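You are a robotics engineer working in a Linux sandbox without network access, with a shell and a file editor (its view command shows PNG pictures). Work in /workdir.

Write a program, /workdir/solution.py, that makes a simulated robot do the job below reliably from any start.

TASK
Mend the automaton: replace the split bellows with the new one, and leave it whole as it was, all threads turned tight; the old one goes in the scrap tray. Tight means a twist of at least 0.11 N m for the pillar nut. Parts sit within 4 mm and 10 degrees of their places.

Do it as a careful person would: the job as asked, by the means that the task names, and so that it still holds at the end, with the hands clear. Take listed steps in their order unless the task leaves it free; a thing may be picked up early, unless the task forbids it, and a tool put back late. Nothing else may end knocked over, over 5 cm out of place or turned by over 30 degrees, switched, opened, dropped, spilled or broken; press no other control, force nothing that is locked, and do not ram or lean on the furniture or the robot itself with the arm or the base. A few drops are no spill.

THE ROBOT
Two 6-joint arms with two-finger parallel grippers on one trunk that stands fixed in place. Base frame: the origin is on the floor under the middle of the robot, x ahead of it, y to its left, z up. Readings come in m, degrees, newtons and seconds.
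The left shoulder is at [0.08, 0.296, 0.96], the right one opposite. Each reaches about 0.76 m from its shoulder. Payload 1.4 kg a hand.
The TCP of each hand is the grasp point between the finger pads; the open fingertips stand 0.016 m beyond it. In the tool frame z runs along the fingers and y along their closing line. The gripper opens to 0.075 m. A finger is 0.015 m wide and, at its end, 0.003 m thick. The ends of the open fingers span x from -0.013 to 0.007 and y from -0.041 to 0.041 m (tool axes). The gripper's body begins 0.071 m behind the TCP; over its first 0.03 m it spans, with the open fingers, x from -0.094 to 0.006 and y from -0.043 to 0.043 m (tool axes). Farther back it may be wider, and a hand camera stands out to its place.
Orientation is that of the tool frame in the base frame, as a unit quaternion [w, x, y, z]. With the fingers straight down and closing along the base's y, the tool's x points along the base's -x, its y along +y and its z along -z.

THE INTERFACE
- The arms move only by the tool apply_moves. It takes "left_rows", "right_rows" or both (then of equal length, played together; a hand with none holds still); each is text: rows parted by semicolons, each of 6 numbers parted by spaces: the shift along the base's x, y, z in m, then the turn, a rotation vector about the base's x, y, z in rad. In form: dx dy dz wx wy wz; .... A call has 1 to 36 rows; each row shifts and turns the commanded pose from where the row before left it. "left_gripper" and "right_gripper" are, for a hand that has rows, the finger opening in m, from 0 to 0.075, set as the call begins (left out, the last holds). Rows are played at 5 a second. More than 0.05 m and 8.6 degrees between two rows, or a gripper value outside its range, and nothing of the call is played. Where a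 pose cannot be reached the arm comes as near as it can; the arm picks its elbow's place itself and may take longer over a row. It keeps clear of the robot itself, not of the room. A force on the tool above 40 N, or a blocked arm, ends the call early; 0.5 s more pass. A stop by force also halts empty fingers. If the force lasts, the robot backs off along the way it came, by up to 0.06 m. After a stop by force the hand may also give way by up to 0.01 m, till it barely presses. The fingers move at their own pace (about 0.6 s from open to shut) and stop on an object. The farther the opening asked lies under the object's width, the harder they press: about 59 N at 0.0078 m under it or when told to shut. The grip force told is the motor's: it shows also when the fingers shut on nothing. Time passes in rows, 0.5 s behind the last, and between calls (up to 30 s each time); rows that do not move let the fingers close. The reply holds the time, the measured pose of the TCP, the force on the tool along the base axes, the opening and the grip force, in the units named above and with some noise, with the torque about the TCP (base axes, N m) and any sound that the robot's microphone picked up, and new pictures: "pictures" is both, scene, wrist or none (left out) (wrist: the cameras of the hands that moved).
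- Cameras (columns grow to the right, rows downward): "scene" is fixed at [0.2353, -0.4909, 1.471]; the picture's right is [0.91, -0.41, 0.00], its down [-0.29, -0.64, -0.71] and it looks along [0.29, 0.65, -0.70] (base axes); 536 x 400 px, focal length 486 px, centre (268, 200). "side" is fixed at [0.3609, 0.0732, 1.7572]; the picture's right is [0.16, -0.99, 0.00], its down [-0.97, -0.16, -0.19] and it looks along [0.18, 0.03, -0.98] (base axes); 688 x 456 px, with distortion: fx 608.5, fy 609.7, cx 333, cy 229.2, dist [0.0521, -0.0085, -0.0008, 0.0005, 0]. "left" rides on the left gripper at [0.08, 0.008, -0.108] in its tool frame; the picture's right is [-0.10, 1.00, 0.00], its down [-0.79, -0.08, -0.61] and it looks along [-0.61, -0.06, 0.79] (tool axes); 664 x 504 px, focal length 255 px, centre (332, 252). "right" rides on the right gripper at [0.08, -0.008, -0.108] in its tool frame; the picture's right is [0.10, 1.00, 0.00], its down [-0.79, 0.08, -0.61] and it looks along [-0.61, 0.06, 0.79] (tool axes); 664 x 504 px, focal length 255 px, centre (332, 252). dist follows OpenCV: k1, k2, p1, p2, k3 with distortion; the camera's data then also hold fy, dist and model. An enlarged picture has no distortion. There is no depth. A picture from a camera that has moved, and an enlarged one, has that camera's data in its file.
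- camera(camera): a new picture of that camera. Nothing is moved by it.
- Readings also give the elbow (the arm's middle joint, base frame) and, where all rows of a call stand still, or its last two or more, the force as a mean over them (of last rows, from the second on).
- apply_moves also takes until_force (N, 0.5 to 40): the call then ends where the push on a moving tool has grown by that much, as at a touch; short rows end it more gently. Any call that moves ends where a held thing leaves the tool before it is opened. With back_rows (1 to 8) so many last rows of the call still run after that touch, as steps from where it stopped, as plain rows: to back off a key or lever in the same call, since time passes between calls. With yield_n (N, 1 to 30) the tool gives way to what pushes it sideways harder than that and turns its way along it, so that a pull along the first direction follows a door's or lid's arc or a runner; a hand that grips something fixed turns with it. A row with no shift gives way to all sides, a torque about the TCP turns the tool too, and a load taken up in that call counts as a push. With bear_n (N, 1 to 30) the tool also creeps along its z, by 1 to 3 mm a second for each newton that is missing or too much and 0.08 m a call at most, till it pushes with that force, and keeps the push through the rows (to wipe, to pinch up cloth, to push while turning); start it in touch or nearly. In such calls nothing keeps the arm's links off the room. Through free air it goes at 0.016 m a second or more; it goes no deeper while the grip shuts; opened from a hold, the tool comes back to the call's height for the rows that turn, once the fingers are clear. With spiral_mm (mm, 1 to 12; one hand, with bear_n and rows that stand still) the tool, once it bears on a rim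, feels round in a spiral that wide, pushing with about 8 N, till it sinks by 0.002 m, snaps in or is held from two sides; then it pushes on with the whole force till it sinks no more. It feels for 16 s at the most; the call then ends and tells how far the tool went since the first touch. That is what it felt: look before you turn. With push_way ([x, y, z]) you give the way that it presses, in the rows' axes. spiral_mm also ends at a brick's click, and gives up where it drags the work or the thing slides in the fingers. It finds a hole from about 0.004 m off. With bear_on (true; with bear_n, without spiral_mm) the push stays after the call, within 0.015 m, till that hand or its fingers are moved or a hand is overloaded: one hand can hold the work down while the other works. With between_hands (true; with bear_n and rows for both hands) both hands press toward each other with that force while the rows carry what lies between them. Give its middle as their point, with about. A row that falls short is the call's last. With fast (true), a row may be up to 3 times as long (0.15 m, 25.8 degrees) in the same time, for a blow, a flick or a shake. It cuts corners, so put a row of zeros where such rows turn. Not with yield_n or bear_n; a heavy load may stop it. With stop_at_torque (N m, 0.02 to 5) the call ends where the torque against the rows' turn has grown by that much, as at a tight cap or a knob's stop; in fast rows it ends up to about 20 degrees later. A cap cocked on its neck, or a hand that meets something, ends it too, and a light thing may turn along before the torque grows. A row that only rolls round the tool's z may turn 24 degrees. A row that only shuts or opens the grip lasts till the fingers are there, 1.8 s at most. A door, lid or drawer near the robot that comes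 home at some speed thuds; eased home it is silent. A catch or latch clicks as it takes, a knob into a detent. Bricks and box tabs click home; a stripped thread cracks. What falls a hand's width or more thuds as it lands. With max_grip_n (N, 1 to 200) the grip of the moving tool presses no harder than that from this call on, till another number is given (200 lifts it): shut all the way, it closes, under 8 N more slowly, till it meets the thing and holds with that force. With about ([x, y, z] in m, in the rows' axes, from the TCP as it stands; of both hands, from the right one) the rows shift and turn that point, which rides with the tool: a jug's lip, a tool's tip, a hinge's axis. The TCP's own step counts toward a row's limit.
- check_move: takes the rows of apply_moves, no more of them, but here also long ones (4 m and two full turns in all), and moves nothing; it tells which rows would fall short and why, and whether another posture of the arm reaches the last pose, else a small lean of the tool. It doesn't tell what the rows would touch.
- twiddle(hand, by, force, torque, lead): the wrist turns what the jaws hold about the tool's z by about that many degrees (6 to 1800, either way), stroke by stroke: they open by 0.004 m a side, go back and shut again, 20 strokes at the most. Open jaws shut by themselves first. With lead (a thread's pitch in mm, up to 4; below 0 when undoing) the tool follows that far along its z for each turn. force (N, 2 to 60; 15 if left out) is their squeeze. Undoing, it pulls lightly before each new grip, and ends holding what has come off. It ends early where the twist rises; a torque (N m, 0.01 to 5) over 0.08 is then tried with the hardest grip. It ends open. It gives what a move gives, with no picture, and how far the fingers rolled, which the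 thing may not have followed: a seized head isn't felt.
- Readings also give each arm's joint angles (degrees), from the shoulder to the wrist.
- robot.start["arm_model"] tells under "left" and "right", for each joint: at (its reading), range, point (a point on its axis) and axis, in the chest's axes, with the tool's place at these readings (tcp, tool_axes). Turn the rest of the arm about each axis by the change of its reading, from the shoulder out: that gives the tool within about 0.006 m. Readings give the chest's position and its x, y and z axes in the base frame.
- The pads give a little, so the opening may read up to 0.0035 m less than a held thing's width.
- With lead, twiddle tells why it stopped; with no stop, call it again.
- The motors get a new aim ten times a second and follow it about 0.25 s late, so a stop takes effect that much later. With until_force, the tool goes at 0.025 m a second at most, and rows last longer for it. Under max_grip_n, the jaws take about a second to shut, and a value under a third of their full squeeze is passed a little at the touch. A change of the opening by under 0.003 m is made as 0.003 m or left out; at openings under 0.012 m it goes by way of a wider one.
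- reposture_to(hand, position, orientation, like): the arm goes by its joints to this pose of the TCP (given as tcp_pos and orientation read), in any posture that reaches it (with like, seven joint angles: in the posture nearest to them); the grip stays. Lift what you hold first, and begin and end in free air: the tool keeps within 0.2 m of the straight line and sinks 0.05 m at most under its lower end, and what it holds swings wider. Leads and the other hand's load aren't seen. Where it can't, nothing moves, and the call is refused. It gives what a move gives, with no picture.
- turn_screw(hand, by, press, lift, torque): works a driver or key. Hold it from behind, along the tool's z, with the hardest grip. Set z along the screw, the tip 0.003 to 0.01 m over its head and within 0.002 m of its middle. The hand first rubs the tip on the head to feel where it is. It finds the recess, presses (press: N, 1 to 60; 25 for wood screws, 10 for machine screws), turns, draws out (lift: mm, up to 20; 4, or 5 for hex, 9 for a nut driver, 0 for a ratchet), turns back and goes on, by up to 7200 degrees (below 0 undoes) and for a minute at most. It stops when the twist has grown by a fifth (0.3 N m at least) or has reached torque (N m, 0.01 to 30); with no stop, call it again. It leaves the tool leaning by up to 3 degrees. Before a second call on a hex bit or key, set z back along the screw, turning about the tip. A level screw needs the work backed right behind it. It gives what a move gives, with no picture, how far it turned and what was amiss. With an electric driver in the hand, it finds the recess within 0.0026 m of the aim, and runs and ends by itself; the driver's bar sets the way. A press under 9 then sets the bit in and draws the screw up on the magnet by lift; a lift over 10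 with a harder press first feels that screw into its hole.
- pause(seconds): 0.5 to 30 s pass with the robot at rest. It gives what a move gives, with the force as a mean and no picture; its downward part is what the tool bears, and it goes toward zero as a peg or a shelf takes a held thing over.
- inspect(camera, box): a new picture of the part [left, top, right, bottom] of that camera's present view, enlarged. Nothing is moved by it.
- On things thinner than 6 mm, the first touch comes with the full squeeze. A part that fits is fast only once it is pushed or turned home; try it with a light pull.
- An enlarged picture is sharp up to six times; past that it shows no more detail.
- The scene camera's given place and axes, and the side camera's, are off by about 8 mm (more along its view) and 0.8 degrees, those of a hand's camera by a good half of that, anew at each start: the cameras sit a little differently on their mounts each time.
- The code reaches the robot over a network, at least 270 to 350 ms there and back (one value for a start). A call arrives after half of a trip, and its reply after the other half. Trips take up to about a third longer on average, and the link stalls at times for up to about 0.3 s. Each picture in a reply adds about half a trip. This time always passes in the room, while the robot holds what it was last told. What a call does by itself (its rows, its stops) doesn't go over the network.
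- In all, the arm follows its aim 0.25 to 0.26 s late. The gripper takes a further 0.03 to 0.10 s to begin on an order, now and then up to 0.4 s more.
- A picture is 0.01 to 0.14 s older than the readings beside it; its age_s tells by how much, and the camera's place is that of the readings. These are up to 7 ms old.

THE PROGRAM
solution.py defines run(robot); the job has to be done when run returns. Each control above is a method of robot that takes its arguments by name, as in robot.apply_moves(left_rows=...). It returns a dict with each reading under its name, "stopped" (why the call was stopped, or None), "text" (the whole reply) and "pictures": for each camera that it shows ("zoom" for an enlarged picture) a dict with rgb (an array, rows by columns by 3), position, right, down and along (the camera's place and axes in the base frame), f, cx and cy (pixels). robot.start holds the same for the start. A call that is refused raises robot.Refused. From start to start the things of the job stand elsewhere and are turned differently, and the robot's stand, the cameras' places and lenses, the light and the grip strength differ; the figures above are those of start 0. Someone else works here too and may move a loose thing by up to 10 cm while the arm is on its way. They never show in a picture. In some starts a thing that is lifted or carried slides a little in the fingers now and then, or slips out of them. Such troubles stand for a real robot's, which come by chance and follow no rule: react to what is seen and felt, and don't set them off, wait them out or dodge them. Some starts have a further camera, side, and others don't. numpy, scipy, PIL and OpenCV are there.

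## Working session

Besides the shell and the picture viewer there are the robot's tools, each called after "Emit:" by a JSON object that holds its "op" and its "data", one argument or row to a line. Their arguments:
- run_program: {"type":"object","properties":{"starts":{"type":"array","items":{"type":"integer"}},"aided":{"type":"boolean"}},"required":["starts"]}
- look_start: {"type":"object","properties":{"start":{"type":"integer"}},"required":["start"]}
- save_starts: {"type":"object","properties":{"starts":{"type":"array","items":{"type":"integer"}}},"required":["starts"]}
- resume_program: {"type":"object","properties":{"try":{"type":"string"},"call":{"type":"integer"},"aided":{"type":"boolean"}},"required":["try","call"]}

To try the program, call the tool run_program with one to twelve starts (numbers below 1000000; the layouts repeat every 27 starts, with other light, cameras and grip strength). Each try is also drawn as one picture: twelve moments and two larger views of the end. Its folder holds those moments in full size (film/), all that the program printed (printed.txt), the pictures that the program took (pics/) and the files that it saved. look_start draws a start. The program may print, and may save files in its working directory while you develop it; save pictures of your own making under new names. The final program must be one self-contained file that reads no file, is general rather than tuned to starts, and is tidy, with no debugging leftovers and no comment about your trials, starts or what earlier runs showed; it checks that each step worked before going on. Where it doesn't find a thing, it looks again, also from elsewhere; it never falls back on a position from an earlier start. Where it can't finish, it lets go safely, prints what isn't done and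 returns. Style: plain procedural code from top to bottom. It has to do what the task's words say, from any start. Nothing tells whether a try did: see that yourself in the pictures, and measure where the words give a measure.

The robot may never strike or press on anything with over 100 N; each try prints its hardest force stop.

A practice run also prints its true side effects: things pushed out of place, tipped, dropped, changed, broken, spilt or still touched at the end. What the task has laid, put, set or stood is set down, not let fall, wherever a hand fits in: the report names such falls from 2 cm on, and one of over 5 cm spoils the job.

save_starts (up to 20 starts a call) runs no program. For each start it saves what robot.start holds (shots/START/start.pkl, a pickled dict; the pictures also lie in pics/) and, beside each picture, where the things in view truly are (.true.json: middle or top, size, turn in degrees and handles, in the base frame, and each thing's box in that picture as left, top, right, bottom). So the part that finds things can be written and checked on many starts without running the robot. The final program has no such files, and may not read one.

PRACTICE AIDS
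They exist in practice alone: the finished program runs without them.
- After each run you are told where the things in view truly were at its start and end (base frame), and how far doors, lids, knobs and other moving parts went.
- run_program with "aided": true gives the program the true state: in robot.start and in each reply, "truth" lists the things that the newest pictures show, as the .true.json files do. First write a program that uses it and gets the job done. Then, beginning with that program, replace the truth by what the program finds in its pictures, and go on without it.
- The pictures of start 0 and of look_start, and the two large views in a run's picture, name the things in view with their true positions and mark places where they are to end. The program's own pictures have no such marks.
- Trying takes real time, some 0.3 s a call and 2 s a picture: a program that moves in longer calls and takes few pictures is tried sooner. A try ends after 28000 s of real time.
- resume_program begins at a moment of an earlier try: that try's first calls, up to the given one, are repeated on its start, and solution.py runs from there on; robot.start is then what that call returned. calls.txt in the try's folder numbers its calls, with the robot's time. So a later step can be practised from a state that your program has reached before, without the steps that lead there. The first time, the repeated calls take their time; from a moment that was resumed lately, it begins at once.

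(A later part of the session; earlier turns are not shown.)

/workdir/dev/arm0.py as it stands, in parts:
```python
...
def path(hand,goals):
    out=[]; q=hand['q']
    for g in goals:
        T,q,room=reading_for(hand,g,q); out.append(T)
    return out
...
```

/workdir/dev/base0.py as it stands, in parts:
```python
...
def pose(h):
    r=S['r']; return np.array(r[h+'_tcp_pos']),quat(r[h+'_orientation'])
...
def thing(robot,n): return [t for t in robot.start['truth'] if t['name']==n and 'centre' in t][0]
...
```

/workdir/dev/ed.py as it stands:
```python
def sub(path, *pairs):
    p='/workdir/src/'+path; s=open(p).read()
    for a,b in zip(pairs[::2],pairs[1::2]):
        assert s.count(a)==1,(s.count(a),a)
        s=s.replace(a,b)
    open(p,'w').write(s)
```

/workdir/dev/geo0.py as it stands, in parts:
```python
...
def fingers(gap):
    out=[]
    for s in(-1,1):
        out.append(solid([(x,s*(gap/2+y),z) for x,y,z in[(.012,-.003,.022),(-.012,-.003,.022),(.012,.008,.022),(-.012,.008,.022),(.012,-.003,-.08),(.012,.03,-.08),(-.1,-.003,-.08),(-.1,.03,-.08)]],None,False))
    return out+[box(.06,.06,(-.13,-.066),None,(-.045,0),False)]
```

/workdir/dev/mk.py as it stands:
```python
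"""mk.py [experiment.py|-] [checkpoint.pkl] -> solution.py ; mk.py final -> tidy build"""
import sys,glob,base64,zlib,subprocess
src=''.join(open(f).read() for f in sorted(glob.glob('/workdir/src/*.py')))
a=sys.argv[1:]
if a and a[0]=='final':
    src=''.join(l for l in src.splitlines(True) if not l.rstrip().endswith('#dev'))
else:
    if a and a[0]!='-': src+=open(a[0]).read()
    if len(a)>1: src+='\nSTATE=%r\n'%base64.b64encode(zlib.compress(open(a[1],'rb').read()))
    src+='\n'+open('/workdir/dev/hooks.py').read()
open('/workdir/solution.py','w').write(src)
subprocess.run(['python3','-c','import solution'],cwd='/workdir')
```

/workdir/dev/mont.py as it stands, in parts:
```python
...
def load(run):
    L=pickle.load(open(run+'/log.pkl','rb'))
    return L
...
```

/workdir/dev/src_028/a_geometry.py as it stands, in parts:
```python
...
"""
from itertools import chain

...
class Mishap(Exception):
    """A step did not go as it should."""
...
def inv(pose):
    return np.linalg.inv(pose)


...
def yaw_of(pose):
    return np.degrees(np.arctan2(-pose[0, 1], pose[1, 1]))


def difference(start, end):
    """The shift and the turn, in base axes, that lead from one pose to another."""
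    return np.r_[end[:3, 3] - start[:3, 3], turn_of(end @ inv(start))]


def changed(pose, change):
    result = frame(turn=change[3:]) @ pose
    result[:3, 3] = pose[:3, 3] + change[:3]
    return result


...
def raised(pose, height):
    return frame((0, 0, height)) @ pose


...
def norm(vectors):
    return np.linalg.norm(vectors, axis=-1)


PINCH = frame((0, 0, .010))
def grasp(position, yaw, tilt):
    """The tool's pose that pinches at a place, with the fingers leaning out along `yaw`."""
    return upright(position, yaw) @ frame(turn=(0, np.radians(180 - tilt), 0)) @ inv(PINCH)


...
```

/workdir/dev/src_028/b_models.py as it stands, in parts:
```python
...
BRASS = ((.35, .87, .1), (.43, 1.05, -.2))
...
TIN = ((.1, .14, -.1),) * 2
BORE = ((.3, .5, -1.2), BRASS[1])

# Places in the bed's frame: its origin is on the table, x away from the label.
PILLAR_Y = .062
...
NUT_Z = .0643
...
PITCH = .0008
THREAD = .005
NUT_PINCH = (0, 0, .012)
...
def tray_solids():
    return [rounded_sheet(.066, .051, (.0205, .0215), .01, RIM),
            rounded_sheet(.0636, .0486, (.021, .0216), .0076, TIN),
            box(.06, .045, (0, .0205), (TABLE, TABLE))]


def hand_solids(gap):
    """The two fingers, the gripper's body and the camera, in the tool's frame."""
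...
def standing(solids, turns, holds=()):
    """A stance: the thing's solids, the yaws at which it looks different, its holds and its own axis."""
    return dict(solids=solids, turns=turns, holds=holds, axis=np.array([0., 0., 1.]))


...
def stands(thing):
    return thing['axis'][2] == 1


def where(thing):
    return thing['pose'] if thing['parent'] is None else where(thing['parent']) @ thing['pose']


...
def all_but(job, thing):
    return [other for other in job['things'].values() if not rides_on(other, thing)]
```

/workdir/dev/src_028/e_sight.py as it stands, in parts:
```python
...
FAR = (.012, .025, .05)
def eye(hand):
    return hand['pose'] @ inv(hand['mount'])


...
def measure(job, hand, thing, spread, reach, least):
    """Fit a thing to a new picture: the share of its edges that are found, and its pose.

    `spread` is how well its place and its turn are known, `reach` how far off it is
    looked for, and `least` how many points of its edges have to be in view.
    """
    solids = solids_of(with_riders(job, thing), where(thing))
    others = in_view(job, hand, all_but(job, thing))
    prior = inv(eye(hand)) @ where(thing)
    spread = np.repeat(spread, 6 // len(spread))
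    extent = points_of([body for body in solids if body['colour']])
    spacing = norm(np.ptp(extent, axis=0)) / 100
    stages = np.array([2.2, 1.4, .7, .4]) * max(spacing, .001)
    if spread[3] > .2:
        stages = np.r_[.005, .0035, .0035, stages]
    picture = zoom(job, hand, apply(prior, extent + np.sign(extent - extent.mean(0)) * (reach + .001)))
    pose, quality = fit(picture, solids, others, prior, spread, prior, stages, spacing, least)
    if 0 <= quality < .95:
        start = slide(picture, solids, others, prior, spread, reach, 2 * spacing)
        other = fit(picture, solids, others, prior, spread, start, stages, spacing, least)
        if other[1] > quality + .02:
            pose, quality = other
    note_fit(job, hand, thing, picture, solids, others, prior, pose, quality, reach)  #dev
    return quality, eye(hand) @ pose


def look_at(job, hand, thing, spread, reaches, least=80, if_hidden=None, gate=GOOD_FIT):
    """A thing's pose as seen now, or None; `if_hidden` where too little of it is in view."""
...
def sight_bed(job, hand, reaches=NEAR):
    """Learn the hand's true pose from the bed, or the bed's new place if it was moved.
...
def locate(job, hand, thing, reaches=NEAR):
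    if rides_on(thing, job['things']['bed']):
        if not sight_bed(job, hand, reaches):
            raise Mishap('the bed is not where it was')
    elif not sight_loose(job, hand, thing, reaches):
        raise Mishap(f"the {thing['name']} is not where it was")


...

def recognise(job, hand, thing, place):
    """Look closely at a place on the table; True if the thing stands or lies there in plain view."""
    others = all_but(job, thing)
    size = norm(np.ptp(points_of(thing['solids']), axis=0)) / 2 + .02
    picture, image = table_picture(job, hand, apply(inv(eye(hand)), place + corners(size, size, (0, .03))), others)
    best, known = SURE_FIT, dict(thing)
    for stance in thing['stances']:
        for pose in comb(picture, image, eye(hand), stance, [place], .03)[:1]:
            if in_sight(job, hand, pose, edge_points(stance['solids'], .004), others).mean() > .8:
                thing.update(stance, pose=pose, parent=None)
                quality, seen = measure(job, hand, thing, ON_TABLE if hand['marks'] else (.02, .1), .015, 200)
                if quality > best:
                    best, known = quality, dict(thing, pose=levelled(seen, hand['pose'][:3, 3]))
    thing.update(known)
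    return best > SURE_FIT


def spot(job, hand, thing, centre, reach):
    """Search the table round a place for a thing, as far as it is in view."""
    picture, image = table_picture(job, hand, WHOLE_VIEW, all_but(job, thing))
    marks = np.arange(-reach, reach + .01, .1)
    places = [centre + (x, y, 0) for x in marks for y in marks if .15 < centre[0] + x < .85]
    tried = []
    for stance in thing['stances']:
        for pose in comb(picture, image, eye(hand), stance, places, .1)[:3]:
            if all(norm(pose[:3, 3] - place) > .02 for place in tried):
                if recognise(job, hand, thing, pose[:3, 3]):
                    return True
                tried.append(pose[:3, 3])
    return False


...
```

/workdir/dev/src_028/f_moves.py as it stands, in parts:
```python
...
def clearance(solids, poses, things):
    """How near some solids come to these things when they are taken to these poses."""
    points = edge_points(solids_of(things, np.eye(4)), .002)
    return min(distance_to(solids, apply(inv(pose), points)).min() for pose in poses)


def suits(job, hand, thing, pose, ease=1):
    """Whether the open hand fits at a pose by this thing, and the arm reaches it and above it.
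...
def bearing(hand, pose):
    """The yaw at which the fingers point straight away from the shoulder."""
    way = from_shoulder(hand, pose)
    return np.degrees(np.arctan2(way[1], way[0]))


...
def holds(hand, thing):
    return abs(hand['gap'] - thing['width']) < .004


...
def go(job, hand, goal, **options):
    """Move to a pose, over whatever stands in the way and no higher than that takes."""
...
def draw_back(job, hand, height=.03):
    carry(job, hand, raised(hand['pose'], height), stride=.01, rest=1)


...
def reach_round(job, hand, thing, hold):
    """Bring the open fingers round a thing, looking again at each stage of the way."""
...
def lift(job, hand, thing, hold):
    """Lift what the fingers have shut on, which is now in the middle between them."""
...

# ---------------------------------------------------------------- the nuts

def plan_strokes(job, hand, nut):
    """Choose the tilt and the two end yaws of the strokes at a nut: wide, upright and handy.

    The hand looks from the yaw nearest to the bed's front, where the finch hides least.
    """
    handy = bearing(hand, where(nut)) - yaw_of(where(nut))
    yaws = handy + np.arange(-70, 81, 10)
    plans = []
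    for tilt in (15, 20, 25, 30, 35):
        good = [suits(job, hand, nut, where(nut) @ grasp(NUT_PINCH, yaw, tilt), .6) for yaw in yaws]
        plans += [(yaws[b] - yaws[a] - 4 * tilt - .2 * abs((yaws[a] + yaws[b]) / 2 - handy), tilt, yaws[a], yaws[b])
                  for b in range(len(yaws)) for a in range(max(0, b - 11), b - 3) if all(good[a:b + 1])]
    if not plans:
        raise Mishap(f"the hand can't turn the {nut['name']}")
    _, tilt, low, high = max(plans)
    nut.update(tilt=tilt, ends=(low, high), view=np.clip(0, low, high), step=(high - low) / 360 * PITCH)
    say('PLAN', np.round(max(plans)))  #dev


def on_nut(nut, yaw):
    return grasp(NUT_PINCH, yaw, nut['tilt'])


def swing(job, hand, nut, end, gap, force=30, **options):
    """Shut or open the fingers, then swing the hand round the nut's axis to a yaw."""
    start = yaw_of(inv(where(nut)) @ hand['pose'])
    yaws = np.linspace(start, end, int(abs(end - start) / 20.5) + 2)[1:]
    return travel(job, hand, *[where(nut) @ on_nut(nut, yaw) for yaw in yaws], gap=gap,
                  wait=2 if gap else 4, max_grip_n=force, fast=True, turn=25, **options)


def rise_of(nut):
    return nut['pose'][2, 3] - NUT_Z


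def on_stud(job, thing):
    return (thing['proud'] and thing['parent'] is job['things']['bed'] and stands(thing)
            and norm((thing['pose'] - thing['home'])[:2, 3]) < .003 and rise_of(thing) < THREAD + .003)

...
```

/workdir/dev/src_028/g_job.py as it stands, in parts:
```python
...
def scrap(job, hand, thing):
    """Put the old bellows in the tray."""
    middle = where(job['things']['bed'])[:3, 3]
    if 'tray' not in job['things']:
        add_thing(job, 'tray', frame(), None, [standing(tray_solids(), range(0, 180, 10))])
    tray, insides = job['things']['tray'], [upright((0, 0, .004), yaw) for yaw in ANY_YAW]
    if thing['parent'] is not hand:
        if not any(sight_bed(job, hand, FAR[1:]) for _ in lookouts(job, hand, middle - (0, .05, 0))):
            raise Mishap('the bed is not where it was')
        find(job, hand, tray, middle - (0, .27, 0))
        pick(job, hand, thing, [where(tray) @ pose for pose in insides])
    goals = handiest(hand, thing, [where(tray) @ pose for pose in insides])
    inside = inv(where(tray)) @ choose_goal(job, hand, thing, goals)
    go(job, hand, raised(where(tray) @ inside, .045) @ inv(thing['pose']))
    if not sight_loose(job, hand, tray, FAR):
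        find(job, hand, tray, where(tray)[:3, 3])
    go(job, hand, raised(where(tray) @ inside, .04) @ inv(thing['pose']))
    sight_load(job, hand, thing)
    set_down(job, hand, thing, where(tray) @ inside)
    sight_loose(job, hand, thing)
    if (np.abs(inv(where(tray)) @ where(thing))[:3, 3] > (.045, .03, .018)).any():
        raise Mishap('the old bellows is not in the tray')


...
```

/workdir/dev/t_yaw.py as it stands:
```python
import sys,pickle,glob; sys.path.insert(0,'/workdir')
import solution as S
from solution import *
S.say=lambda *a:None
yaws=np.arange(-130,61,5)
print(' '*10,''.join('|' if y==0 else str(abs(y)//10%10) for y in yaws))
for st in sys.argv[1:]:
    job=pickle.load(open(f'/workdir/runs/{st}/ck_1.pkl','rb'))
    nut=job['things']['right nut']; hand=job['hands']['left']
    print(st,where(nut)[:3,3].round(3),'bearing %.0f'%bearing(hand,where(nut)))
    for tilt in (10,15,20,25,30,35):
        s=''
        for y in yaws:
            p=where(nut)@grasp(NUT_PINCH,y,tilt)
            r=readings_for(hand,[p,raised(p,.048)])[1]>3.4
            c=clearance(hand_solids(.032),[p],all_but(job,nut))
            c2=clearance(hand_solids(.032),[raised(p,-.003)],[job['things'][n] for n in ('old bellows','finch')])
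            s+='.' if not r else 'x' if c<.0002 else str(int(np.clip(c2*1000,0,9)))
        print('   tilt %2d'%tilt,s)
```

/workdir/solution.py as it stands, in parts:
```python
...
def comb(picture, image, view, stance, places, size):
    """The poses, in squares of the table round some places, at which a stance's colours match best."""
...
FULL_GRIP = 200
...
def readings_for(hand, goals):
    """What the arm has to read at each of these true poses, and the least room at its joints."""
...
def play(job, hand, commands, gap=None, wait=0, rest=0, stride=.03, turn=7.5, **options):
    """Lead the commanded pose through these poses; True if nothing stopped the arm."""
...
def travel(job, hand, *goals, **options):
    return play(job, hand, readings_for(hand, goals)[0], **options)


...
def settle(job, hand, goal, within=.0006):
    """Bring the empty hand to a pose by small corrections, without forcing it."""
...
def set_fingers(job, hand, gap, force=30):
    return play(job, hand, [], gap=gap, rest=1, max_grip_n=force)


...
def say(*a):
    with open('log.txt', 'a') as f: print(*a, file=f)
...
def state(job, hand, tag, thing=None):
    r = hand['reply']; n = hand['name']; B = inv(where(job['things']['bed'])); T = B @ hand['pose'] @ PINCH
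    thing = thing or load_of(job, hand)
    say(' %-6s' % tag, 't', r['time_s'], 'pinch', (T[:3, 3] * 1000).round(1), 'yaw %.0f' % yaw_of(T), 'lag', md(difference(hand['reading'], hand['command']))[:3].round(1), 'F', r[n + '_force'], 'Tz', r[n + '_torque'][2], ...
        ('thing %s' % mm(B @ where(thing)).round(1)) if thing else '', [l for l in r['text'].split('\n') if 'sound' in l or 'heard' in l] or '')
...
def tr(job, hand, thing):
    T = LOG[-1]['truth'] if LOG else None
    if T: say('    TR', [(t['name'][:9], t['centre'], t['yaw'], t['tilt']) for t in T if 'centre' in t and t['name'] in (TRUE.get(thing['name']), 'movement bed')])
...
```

```bash
cd /workdir && for s in 108 109 110 111 112 114 118 121 125 126 127; do sed -n '/===== screw_on left/,$p' runs/028_start$s/log.txt | grep -E "^  rise|SEATED" | sed -E 's/  rise ([-0-9.]+) \(thought ([0-9.]+)\)/\1\/\2/; s/SEATED.*tries/| t/' | tr '\n' ' '; echo; done; sed -n '/===== put_in plate/,/MISHAP/p' runs/028_start121/log.txt | grep -E "HOLD|plate q|aim|stall|closed" | cut -c1-190
```

```text
| t 0 5.27/5.00 3.03/3.07 0.61/0.83 -0.03/0.00 | t 2 5.07/5.00 2.66/2.87 0.53/0.46 -0.00/0.00 
| t 2 5.25/5.00 3.03/3.05 1.07/0.83 0.38/0.34 | t 4 4.66/5.00 2.43/2.46 0.18/0.23 -0.03/0.00 
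| t 2 5.12/5.00 2.85/2.92 0.65/0.65 0.24/0.17 | t 0 4.74/5.00 2.25/2.54 0.07/0.05 -0.24/0.00 
| t 0 5.27/5.00 3.00/3.07 0.77/0.80 0.38/0.28 | t 0 5.34/5.00 3.15/3.14 0.90/0.95 0.57/0.41 
| t 4 5.01/5.00 2.69/2.81 0.40/0.49 0.01/0.00 | t 0 5.10/5.00 2.82/2.90 0.57/0.62 0.26/0.09 
| t 0 5.15/5.00 3.04/2.95 0.65/0.84 0.01/0.16 | t 0 4.84/5.00 2.77/2.64 0.41/0.57 0.08/0.00 
| t 0 5.08/5.00 2.51/2.88 0.22/0.31 -0.11/0.00 | t 0 5.06/5.00 2.51/2.86 0.23/0.31 0.17/0.00 
| t 0 4.82/5.00 2.41/2.62 -0.07/0.21 0.05/0.00 | t 0 5.12/5.00 2.81/2.92 0.61/0.61 0.37/0.12 
| t 0 5.06/5.00 3.27/2.86 1.17/1.07 0.41/0.44 | t 2 5.17/5.00 2.71/2.97 0.62/0.51 0.07/0.00 
| t 0 5.04/5.00 2.74/2.84 0.54/0.54 -0.02/0.00 | t 0 5.08/5.00 2.98/2.86 0.94/0.76 0.06/0.05 
| t 0 5.19/5.00 3.07/2.99 0.58/0.87 0.11/0.00 | t 1 5.21/5.00 2.72/3.01 0.60/0.52 0.12/0.00 
HOLD plate yaw -90 tilt 0 ease 1
HOLD plate yaw -90 tilt 0 ease 1
  #94 look l plate q 0.99 reach 0.012 [-0.5  0.8  1.6  0.8 -0.1 -0.2]
  #95 look l plate q 0.99 reach 0.005 [-0.   0.8 -1.3  0.5  0.   0.1]
  #96 look l plate q 0.99 reach 0.005 [ 0.9  0.6 -0.2  0.1 -0.6  0.2]
 closed t 849.0 pinch [-120.1  -41.     6.2] yaw -90 lag [ 1.6  0.3 -4.5] F [1.5, -1.4, 3.8] Tz 0.02 gap 0.0454 thing [-121.4  -31.2    1.     0.    -0.     0.2] 
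  #97 look l plate q 0.98 reach 0.002 [ 0.1 -0.2 -0.7  0.4 -0.1  0.3]
  #99 look l plate q 0.97 reach 0.002 [ 0.2 -0.5  0.7 -2.7 -0.4 -0.4]
  #101 look l plate q 0.95 reach 0.002 [-1.1 -0.8  1.2 -2.  -0.9  0.6]
 aim    t 870.3 pinch [-1.8 -8.6 88.9] yaw -90 lag [ 6.4 -0.3  7.7] F [-2.4, 1.7, -2.4] Tz 0.02 gap 0.0454 thing [-1.7  1.  82.9  0.3  0.5 -0.2] 
 aim    t 872.5 pinch [-0.7 -9.2 87.6] yaw -90 lag [ 6.6 -0.6  9.5] F [-7.9, 4.8, -3.3] Tz 0.03 gap 0.0454 thing [-0.6  0.3 81.6  0.1  0.3 -0.2] 
 aim    t 874.7 pinch [-0.9 -9.2 87.6] yaw -90 lag [ 6.6 -0.8 10.2] F [-1.6, 0.7, -3.1] Tz 0.01 gap 0.0454 thing [-0.7  0.3 81.6 -0.   0.1 -0.2] 
 aim    t 876.8 pinch [-0.6 -9.1 89.3] yaw -90 lag [ 7.1 -1.2  8.9] F [-3.2, 1.4, -2.9] Tz 0.0 gap 0.0454 thing [-0.5  0.5 83.3  0.1  0.3 -0. ] 
 stall  t 887.4 pinch [-0.  -9.1 77.7] yaw -90 lag [ 7.5 -1.2  2.6] F [0.7, -0.2, 0.4] Tz -0.01 gap 0.0454 thing [ 0.1  0.5 71.7  0.   0.1  0.2] 
 stall  t 890.9 pinch [-0.  -8.9 77.6] yaw -90 lag [ 6.8 -2.   2.8] F [1.8, -2.1, 1.6] Tz 0.09 gap 0.0454 thing [ 0.1  0.7 71.6  0.2 -0.2  0.2] 
 stall  t 894.9 pinch [-0.1 -9.1 77.5] yaw -90 lag [ 7.4 -2.1  2.8] F [-1.7, 1.1, -0.7] Tz 0.12 gap 0.0454 thing [ 0.   0.5 71.5  0.2  0.1  0.2] 
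 stall  t 898.0 pinch [-0.2 -9.1 77.5] yaw -90 lag [ 7.3 -1.9  2.9] F [1.9, -2.0, 0.7] Tz 0.11 gap 0.0454 thing [-0.   0.5 71.5  0.1 -0.2  0.1] 
 stall  t 903.2 pinch [-0.2 -9.1 77.4] yaw -90 lag [ 6.4 -3.1  1.2] F [1.1, -0.9, 0.7] Tz 0.14 gap 0.0454 thing [-0.1  0.5 71.3 -0.  -0.2  0.1] 
 stall  t 905.2 pinch [-0.3 -9.2 77.5] yaw -90 lag [ 6.9 -2.8  2.4] F [4.7, -5.3, -1.2] Tz 0.07 gap 0.0454 thing [-0.1  0.4 71.4  0.  -0.2  0.1] 
 stall  t 909.5 pinch [-0.4 -9.3 77.1] yaw -90 lag [ 7.4 -4.3  2.6] F [5.5, -3.1, -0.2] Tz 0.1 gap 0.0454 thing [-0.3  0.3 71.1  0.3  0.2 -0.2] 
 stall  t 913.9 pinch [-0.3 -9.2 76. ] yaw -90 lag [ 8.5 -7.   2.4] F [-7.3, 4.0, 0.5] Tz 0.13 gap 0.0454 thing [-0.2  0.4 70.   0.2  0.2 -0. ] 
 stall  t 919.2 pinch [-0.5 -9.3 75. ] yaw -90 lag [10.2 -6.3  1.5] F [-1.3, -0.8, 0.6] Tz 0.13 gap 0.0454 thing [-0.3  0.3 69.   0.1  0.1  0. ] 
 stall  t 923.3 pinch [-0.5 -9.4 73.4] yaw -90 lag [10.5 -4.9  1.1] F [-2.8, 1.0, 0.4] Tz 0.12 gap 0.0454 thing [-0.3  0.2 67.3 -0.3 -0.1 -0.1] 
 stall  t 927.6 pinch [-0.5 -9.4 72.9] yaw -90 lag [ 9.1 -3.9  1.5] F [0.7, -0.8, 0.7] Tz 0.16 gap 0.0454 thing [-0.3  0.1 66.8 -0.3 -0.2 -0.1] 
 stall  t 930.7 pinch [-0.4 -9.5 72.6] yaw -90 lag [ 8.3 -3.7  2. ] F [-1.7, 0.3, -0.1] Tz 0.04 gap 0.0454 thing [-0.3  0.1 66.6 -0.1  0.1 -0.2] 
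 stall  t 935.2 pinch [-0.1 -9.8 72.3] yaw -90 lag [ 8.6 -5.5  2.2] F [-4.9, 4.0, 0.0] Tz 0.05 gap 0.0454 thing [-0.  -0.2 66.3  0.1  0.1  0.2] 
 stall  t 938.4 pinch [-0.  -9.7 71.8] yaw -90 lag [10.2 -6.9  2.7] F [-0.9, 0.4, -0.4] Tz 0.1 gap 0.0454 thing [ 0.  -0.1 65.9  0.4  0.4  0.2] 
 stall  t 943.9 pinch [-0.3 -9.6 71.4] yaw -90 lag [13.2 -7.1  1.2] F [-2.6, 0.6, 0.3] Tz 0.13 gap 0.0454 thing [-0.2  0.  65.4  0.2 -0.   0.1] 
 stall  t 945.8 pinch [-0.4 -9.6 71.3] yaw -90 lag [13.5 -5.2  2.9] F [-1.0, -1.2, 0.3] Tz 0.23 gap 0.0454 thing [-0.3 -0.  65.2 -0.2  0.1 -0. ] 
  #124 look l plate q 0.99 reach 0.002 [ 0.1  0.  -1.6  0.3 -0.8 -0.4]
  #126 look l plate q 0.99 reach 0.005 [-0.6  0.4  1.1  0.2 -0.   0. ]
HOLD plate yaw -91 tilt 0 ease 1
HOLD plate yaw -91 tilt 0 ease 1
  #128 look l plate q 0.99 reach 0.012 [ 0.7  1.2  1.8  0.8 -0.2  0. ]
  #129 look l plate q 0.99 reach 0.005 [ 0.7  0.8 -1.9  0.3 -0.1  0.1]
  #130 look l plate q 0.99 reach 0.005 [ 0.6  0.4 -0.3  0.1 -0.6  0.2]
 closed t 1011.8 pinch [-120.   -41.     5.4] yaw -91 lag [ 2.7 -0.4 -6.1] F [-0.2, -1.0, 5.8] Tz 0.04 gap 0.0454 thing [-120.7  -31.7    0.2    0.    -0.    -0.7] 
  #131 look l plate q 0.99 reach 0.002 [ 0.1 -0.3 -0.8  0.1 -0.   0.1]
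  #133 look l plate q 0.97 reach 0.002 [-0.1  0.  -0.5 -0.5 -0.8  0.2]
  #135 look l plate q 0.98 reach 0.002 [-0.1  0.1 -0.3 -0.4 -1.   0.1]
 aim    t 1033.6 pinch [-1.3 -8.3 90.7] yaw -90 lag [ 5.3 -1.   7.1] F [-6.1, 3.5, -2.4] Tz 0.0 gap 0.0454 thing [-1.3  0.7 84.7  0.1  0.3  0.2] 
 aim    t 1035.9 pinch [ 0.1 -9.2 89.7] yaw -90 lag [4.6 0.1 6.7] F [0.6, -0.6, -2.7] Tz -0.06 gap 0.0454 thing [ 0.2 -0.2 83.7 -0.1 -0.1  0.1] 
  #139 look l plate q 1.00 reach 0.005 [ 0.1 -0.6 -1.1 -1.4 -2.  -0.2]
HOLD left nut yaw -14 tilt 15 ease 1
HOLD left nut yaw -14 tilt 15 ease 1
 closed t 1080.2 pinch [ -3.5 151.3  10.5] yaw -19 lag [ 1.  -0.5  0.8] F [0.9, -0.6, -0.2] Tz 0.01 gap 0.0223 thing [ -4.2 151.8   0.8   0.   -0.   -6.5] 
 aim    t 1100.2 pinch [-2.9 63.  93.6] yaw -27 lag [ 3.9 -3.2  3. ] F [-7.7, 2.6, -0.8] Tz -0.05 gap 0.0223 thing [ -2.6  62.9  82.8  -0.1   0.3 -14.7] 
 aim    t 1102.8 pinch [-0.1 61.6 94.7] yaw -27 lag [ 2.7 -2.1  2.3] F [-1.8, 1.1, 0.1] Tz -0.01 gap 0.0223 thing [  0.2  61.5  84.    0.   -0.2 -15. ] 
HOLD right nut yaw -45 tilt 15 ease 1
HOLD right nut yaw -45 tilt 15 ease 1
 closed t 1366.1 pinch [ -82.5 -130.    12.6] yaw -43 lag [-0.9  0.1 -2.2] F [0.1, -0.7, 1.0] Tz -0.03 gap 0.0223 thing [ -82.4 -129.6    1.2    0.    -0.     1.8] 
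 aim    t 1387.5 pinch [ -1.8 -62.5  96.5] yaw -30 lag [ 1.4  1.7 -1. ] F [-0.3, -0.2, -0.2] Tz 0.01 gap 0.0223 thing [ -1.1 -63.   84.8  -0.1   0.1  14.6] 
 aim    t 1390.1 pinch [ -0.8 -60.6  94.6] yaw -30 lag [ 1.4  0.8 -0.4] F [1.7, -1.9, -1.0] Tz -0.01 gap 0.0223 thing [ -0.  -61.   82.9   0.2   0.1  15.1] 
 aim    t 1392.6 pinch [ -0.7 -60.6  94.6] yaw -30 lag [ 1.4  0.2 -0.3] F [-0.8, 1.7, -0.2] Tz 0.01 gap 0.0223 thing [  0.  -61.   82.9   0.2   0.1  15.1] 
 aim    t 1395.4 pinch [ -0.2 -61.1  94.6] yaw -30 lag [ 1.   0.1 -0.6] F [-1.2, 1.5, -0.1] Tz -0.05 gap 0.0223 thing [  0.6 -61.5  82.9   0.2  -0.   15.1] 
 aim    t 1398.2 pinch [ -0.8 -61.4  90.9] yaw -30 lag [1.1 0.2 1.9] F [3.0, -2.6, -0.4] Tz 0.01 gap 0.0223 thing [ -0.  -61.9  79.2  -0.1  -0.   14.9] 
```

```bash
cd /workdir && python3 - <<'EOF'
import re,sys
sys.path.insert(0,'dev')
from ed import sub
s=open('src/f_moves.py').read()
i=s.index('# ---------------------------------------------------------------- the nuts')
new='''# ---------------------------------------------------------------- the nuts

STROKES_UNSEEN = 10


def rise_of(nut):
    return nut['pose'][2, 3] - NUT_Z


def set_rise(nut, rise):
    nut['pose'] = raised(nut['home'], np.clip(rise, 0, THREAD))


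def on_stud(job, thing):
    return (thing['proud'] and thing['parent'] is job['things']['bed'] and stands(thing)
            and norm((thing['pose'] - thing['home'])[:2, 3]) < .003 and rise_of(thing) < THREAD + .003)


def on_nut(nut, yaw):
    """The hold on a nut on its stud: deeper as the nut rises and leaves the fingertips room."""
    return raised(grasp(NUT_PINCH, yaw, nut['tilt']), -.4 * rise_of(nut))


def leeway(job, hand, nut, pose):
    """The room that the open hand has at a nut, should it sag; below 0 where it doesn't fit or reach."""
    others = [thing for thing in all_but(job, nut) if thing['name'] != 'plate']
    if not suits(job, hand, nut, pose, .6):
        return -1
    return max(0, clearance(hand_solids(nut['opening']), [raised(pose, -.003)], others))


def plan_strokes(job, hand, nut):
    """Choose the tilt and the two end yaws of the strokes at a nut: wide, upright and handy.

    Where it can, the hand keeps some leeway, for an open finger would wedge between the nut and
    the bellows' pipe. It looks from the yaw nearest to the bed's front, where the finch hides least.
    """
    handy = bearing(hand, where(nut)) - yaw_of(where(nut))
    yaws = 5 * round(handy / 5) + np.arange(-75, 81, 5)
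    plans = []
    for tilt in (15, 20, 25, 30, 35):
        room = [leeway(job, hand, nut, where(nut) @ grasp(NUT_PINCH, yaw, tilt)) for yaw in yaws]
        for (a, low), (b, high) in combinations(enumerate(yaws), 2):
            if 40 <= high - low <= 110 and min(room[a:b + 1]) >= 0:
                merit = 90 * np.log(high - low) - 4 * tilt - .2 * abs((low + high) / 2 - handy)
                plans.append((min(room[a:b + 1]) > .0025, merit, tilt, low, high))
    if not plans:
        raise Mishap(f"the hand can't turn the {nut['name']}")
    *_, tilt, low, high = max(plans)
    nut.update(tilt=tilt, ends=(low, high), view=np.clip(0, low, high), step=(high - low) / 360 * PITCH)
    say('PLAN', np.round(max(plans)))  #dev


def swing(job, hand, nut, end, gap, force, twist):
    """Set the fingers, then swing the hand smoothly round the nut's axis to a yaw; True if it went freely."""
    start = yaw_of(inv(where(nut)) @ hand['pose'])
    shares = (1 - np.cos(np.linspace(0, np.pi, int(abs(end - start) / 15) + 3))) / 2
    readings, _ = readings_for(hand, [where(nut) @ on_nut(nut, yaw) for yaw in start + shares * (end - start)])
    lead = difference(readings[0], hand['command'])
    commands = [changed(reading, (1 - share) * lead) for reading, share in zip(readings, shares)]
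    guard = dict(stop_at_torque=twist) if abs(end - start) > 10 else {}
    return play(job, hand, commands[1:], gap, wait=2 if gap else 4, max_grip_n=force, fast=True, turn=25, **guard)


def swing_open(job, hand, nut, yaw):
    """Take the open fingers to a yaw and centre them on the nut."""
    if not swing(job, hand, nut, yaw, nut['opening'], 30, .2):
        raise Mishap(f"the fingers are caught by the {nut['name']}")
    settle(job, hand, where(nut) @ on_nut(nut, yaw), .001)


def measure_rise(job, hand, nut):
    """How far a nut stands above the plate, as seen between the open fingers."""
    swing_open(job, hand, nut, nut['view'])
    locate(job, hand, nut)
    seen = look_at(job, hand, nut, (.0004, .0004, .003, .01, .01, .01), (.003, .006))
    rise = rise_of(nut) + (0 if seen is None else seen[2, 3] - where(nut)[2, 3])
    say('  rise %.2f (thought %.2f)' % (rise * 1000, rise_of(nut) * 1000))  #dev
    tr(job, hand, nut)  #dev
    return rise


def begin_strokes(job, hand, nut):
    """Learn the hand's true pose along the stroke, and set the fingers round the nut."""
    set_rise(nut, rise_of(nut))
    plan_strokes(job, hand, nut)
    go(job, hand, raised(where(nut) @ on_nut(nut, nut['view']), .08), gap=nut['opening'])
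    locate(job, hand, nut, FAR)
    for yaw in nut['ends']:
        go(job, hand, raised(where(nut) @ on_nut(nut, yaw), .035))
        sight_bed(job, hand)
    reach_round(job, hand, nut, on_nut(nut, nut['view']))
    for yaw in nut['ends']:
        swing_open(job, hand, nut, yaw)
        sight_bed(job, hand)


def unscrew(job, hand, nut):
    """Turn a nut off its thread, counting the turns and watching it rise, and lift it."""
    begin_strokes(job, hand, nut)
    (start, end), rise = nut['ends'], rise_of(nut)
    for count in range(int(3 * THREAD / nut['step'])):
        if count % STROKES_UNSEEN == 0:
            rise = min(rise, measure_rise(job, hand, nut) + .001)
        swing_open(job, hand, nut, start)
        if not swing(job, hand, nut, end, 0, 30, .5) or not holds(hand, nut):
            raise Mishap(f"the {nut['name']} can't be turned")
        rise += nut['step']
        set_rise(nut, rise)
        if rise > THREAD + 1.2 * PITCH:
            set_fingers(job, hand, 0, FULL_GRIP)
            return lift(job, hand, nut, on_nut(nut, end))
    raise Mishap(f"the {nut['name']} doesn't come off")


def run_down(job, hand, nut):
    """Turn a nut down its thread till it meets the plate."""
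    end, start = nut['ends']
    free = True
    for count in range(int(3 * THREAD / nut['step'])):
        if count % STROKES_UNSEEN == 0 or not free:
            set_rise(nut, measure_rise(job, hand, nut))
        if not free and rise_of(nut) < .0015:
            return set_rise(nut, 0)
        swing_open(job, hand, nut, start)
        free = swing(job, hand, nut, end, 0, 20, .15)
        state(job, hand, 'cw', nut)  #dev
        if not holds(hand, nut):
            raise Mishap(f"the fingers have missed the {nut['name']}")
        set_rise(nut, rise_of(nut) - nut['step'])
    raise Mishap(f"the {nut['name']} doesn't run down its thread")


def tighten(job, hand, nut):
    """Turn a nut on in small steps, gripping harder if need be, till the twist is well over what counts as tight."""
    end, start = nut['ends']
    for force in (33, 40, 47, 54, 60):
        swing_open(job, hand, nut, start)
        set_fingers(job, hand, 0, force)
        twists = [0]
        for yaw in np.arange(start, end, -3)[1:]:
            travel(job, hand, where(nut) @ on_nut(nut, yaw), rest=2)
            state(job, hand, 'tight', nut)  #dev
            twists.append(hand['torque'][2])
            if holds(hand, nut) and min(twists[-2:]) > .27:
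                set_fingers(job, hand, nut['opening'])
                swing_open(job, hand, nut, nut['view'])
                return draw_back(job, hand)
    raise Mishap(f"the {nut['name']} doesn't get tight")


'''
open('src/f_moves.py','w').write(s[:i]+new)
sub('src/a_geometry.py','from itertools import chain','from itertools import chain, combinations')
sub('src/e_sight.py','''    return quality, eye(hand) @ pose
''','''    return quality + thing.get('faint', 0), eye(hand) @ pose
''','''def recognise(job, hand, thing, place):
    """Look closely at a place on the table; True if the thing stands or lies there in plain view."""
    others = all_but(job, thing)
''','''def recognise(job, hand, thing, guess):
    """Look closely at a pose on the table; True if the thing stands or lies about there in plain view."""
    others, place = all_but(job, thing), guess[:3, 3]
''','''        for pose in comb(picture, image, eye(hand), stance, [place], .03)[:1]:
''','''        for pose in comb(picture, image, eye(hand), stance, [place], .03)[:1] + [guess] * (len(thing['stances']) == 1):
''','recognise(job, hand, thing, pose[:3, 3])','recognise(job, hand, thing, pose)')
sub('src/g_job.py',"[standing(tray_solids(), range(0, 180, 10))])","[standing(tray_solids(), range(0, 180, 10))], faint=FAINT_RIM)")
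sub('src/b_models.py',"BORE = ((.3, .5, -1.2), BRASS[1])\n","BORE = ((.3, .5, -1.2), BRASS[1])\nFAINT_RIM = .12  # the share of the tray's edges that mirror the table and so hardly show\n")
EOF
cat dev/ed.py; python3 dev/mk.py - && cat > dev/t_plan.py <<'EOF'
import sys,pickle,glob,time; sys.path.insert(0,'/workdir')
import solution as S
from solution import *
S.say=lambda *a:print(*a,end=' ')
for st in sys.argv[1:]:
    job=pickle.load(open(f'/workdir/runs/{st}/ck_0.pkl','rb'))
    print(st,where(job['things']['bed'])[:2,3].round(2),end=' ')
    for n in ('left nut','right nut'):
        t=time.time(); plan_strokes(job,job['hands']['left'],job['things'][n])
    print('%.1f s'%(time.time()-t))
EOF
python3 dev/t_plan.py 024_start90 028_start{108,109,111,114,120,125,126}
```

```text
def sub(path, *pairs):
    p='/workdir/src/'+path; s=open(p).read()
    for a,b in zip(pairs[::2],pairs[1::2]):
        assert s.count(a)==1,(s.count(a),a)
        s=s.replace(a,b)
    open(p,'w').write(s)
024_start90 [0.53 0.04] Traceback (most recent call last):
  File "<stdin>", line 159, in <module>
  File "/workdir/dev/ed.py", line 2, in sub
    p='/workdir/src/'+path; s=open(p).read()
                              ~~~~^^^
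FileNotFoundError: [Errno 2] No such file or directory: '/workdir/src/src/a_geometry.py'
Traceback (most recent call last):
  File "/workdir/dev/t_plan.py", line 9, in <module>
    t=time.time(); plan_strokes(job,job['hands']['left'],job['things'][n])
                   ~~~~~~~~~~~~^^^^^^^^^^^^^^^^^^^^^^^^^^^^^^^^^^^^^^^^^^^
  File "/workdir/solution.py", line 1451, in plan_strokes
    for (a, low), (b, high) in combinations(enumerate(yaws), 2):
                               ^^^^^^^^^^^^
NameError: name 'combinations' is not defined
```

```bash
cd /workdir && python3 - <<'EOF'
import re,sys
sys.path.insert(0,'dev')
from ed import sub
sub('a_geometry.py','from itertools import chain','from itertools import chain, combinations')
sub('e_sight.py','''    return quality, eye(hand) @ pose
''','''    return quality + thing.get('faint', 0), eye(hand) @ pose
''','''def recognise(job, hand, thing, place):
    """Look closely at a place on the table; True if the thing stands or lies there in plain view."""
    others = all_but(job, thing)
''','''def recognise(job, hand, thing, guess):
    """Look closely at a pose on the table; True if the thing stands or lies about there in plain view."""
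    others, place = all_but(job, thing), guess[:3, 3]
    guesses = [guess] if len(thing['stances']) == 1 else []
''','''        for pose in comb(picture, image, eye(hand), stance, [place], .03)[:1]:
''','''        for pose in comb(picture, image, eye(hand), stance, [place], .03)[:1] + guesses:
''','recognise(job, hand, thing, pose[:3, 3])','recognise(job, hand, thing, pose)')
sub('g_job.py',"[standing(tray_solids(), range(0, 180, 10))])","[standing(tray_solids(), range(0, 180, 10))], faint=FAINT_RIM)")
sub('b_models.py',"BORE = ((.3, .5, -1.2), BRASS[1])\n","BORE = ((.3, .5, -1.2), BRASS[1])\nFAINT_RIM = .12  # the share of the tray's edges that mirror the table and so hardly show\n")
EOF
python3 dev/mk.py - ; python3 dev/t_plan.py 024_start90 028_start{108,109,111,114,120,125,126}
```

```text
024_start90 [0.53 0.04] PLAN [   1.  319.   25. -100.   10.] PLAN [  1. 217.  30. -85. -40.] 11.3 s
028_start108 [0.54 0.14] PLAN [  1. 304.  25. -85.  10.] PLAN [  1. 273.  20. -90. -35.] 8.0 s
028_start109 [0.43 0.03] PLAN [   1.  319.   25. -100.   10.] PLAN [   1.  327.   15. -115.  -35.] 7.6 s
028_start111 [0.43 0.14] PLAN [  1. 309.  25. -90.  10.] PLAN [   1.  314.   15. -105.  -35.] 5.4 s
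028_start114 [0.43 0.09] PLAN [  1. 315.  25. -95.  10.] PLAN [   1.  321.   15. -110.  -35.] 7.8 s
028_start120 [0.54 0.11] PLAN [  1. 310.  25. -90.  10.] PLAN [  1. 216.  30. -85. -40.] 11.2 s
028_start125 [0.48 0.08] PLAN [   1.  319.   25. -100.   10.] PLAN [   1.  321.   15. -110.  -35.] 7.3 s
028_start126 [0.48 0.04] PLAN [   1.  319.   25. -100.   10.] PLAN [  1. 276.  20. -90. -35.] 8.8 s
```

```bash
cd /workdir && sed "s/right nut/left nut/" dev/t_yaw.py > /tmp/t.py && python3 /tmp/t.py 028_start114 2>&1 | head -3; sed -i 's/ck_1/ck_0/' /tmp/t.py; python3 /tmp/t.py 028_start114 024_start90
```

```text
           32211009988776655443322110|011223344556
028_start114 [0.41 0.24 0.74] bearing -9
   tilt 10 ..9999999999999999999999999999999999999
           32211009988776655443322110|011223344556
028_start114 [0.43 0.15 0.8 ] bearing -21
   tilt 10 xxxxx01xxxxxxxxxx1367889875433334579999
   tilt 15 x001244200xxxxx002478999976421222356999
   tilt 20 224678876431112224689999986420000124689
   tilt 25 .68999999986444445789999986420xxxx00245
   tilt 30 .99999999999876667899999997520xxxxxx000
   tilt 35 ..9999999999999888999999998530xxxxxxxxx
024_start90 [0.53 0.1  0.8 ] bearing -23
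   tilt 10 xxxxx01xxxxxxxxxx1367889875433334579999
   tilt 15 ...1243200xxxx0002478999976421223356999
   tilt 20 ....78876431111224689999986420000124689
   tilt 25 ....99999986444455789999986420xxxx00244
   tilt 30 ....99999999876667899999997520xxxxxx000
   tilt 35 ....99999999999888999999998530xxxxxxxxx
```

```bash
cd /workdir && python3 - <<'EOF'
import re,sys
sys.path.insert(0,'dev')
from ed import sub
sub('f_moves.py','''    """The room that the open hand has at a nut, should it sag; below 0 where it doesn't fit or reach."""
    others = [thing for thing in all_but(job, nut) if thing['name'] != 'plate']
    if not suits(job, hand, nut, pose, .6):
        return -1
    return max(0, clearance(hand_solids(nut['opening']), [raised(pose, -.003)], others))
''','''    """How far the open hand at a nut stays from the bellows, should it sag; below 0 where it can't be."""
    if not suits(job, hand, nut, pose, .6):
        return -1
    bellows = [thing for name, thing in job['things'].items() if 'bellows' in name]
    return max(0, clearance(hand_solids(nut['opening']), [raised(pose, -.003)], bellows))
''')
EOF
python3 dev/mk.py - ; python3 dev/t_plan.py 024_start90 028_start{108,109,111,114,120,125,126}
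cat > dev/e17.py <<'EOF'

# ---- log every swing
def log_swing(job, hand, nut, end, tag):
    off = (inv(where(nut) @ on_nut(nut, end) @ PINCH @ inv(grasp((0, 0, 0), 0, nut['tilt']) @ PINCH)) @ hand['pose'] @ PINCH)[:3, 3] * 1000
    say('   SW', nut['name'][0], tag, 'yaw %.0f' % end, 'off', off.round(1), 'F', hand['force'], 'Tz', hand['torque'][2], 'gap', hand['gap'], 'rise %.2f' % (rise_of(nut) * 1000), 't', hand['reply']['time_s'])
_swing, _swing_open = swing, swing_open
def swing(job, hand, nut, end, gap, force, twist):
    free = _swing(job, hand, nut, end, gap, force, twist)
    log_swing(job, hand, nut, end, 'open' if gap else 'shut')
    return free
def swing_open(job, hand, nut, end):
    _swing_open(job, hand, nut, end)
    log_swing(job, hand, nut, end, 'settled')
EOF
python3 dev/mk.py dev/e17.py
```

```text
024_start90 [0.53 0.04] PLAN [  1. 359.  15. -60.  50.] PLAN [  1. 217.  30. -85. -40.] 12.2 s
028_start108 [0.54 0.14] PLAN [  1. 362.  15. -60.  50.] PLAN [  1. 273.  20. -90. -35.] 7.1 s
028_start109 [0.43 0.03] PLAN [  1. 358.  15. -55.  55.] PLAN [   1.  327.   15. -115.  -35.] 6.3 s
028_start111 [0.43 0.14] PLAN [  1. 362.  15. -60.  50.] PLAN [   1.  314.   15. -105.  -35.] 6.6 s
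028_start114 [0.43 0.09] PLAN [  1. 359.  15. -55.  55.] PLAN [   1.  321.   15. -110.  -35.] 5.8 s
028_start120 [0.54 0.11] PLAN [  1. 361.  15. -60.  50.] PLAN [  1. 216.  30. -85. -40.] 11.1 s
028_start125 [0.48 0.08] PLAN [  1. 360.  15. -60.  50.] PLAN [   1.  321.   15. -110.  -35.] 6.5 s
028_start126 [0.48 0.04] PLAN [  1. 359.  15. -60.  50.] PLAN [  1. 276.  20. -90. -35.] 7.7 s
```

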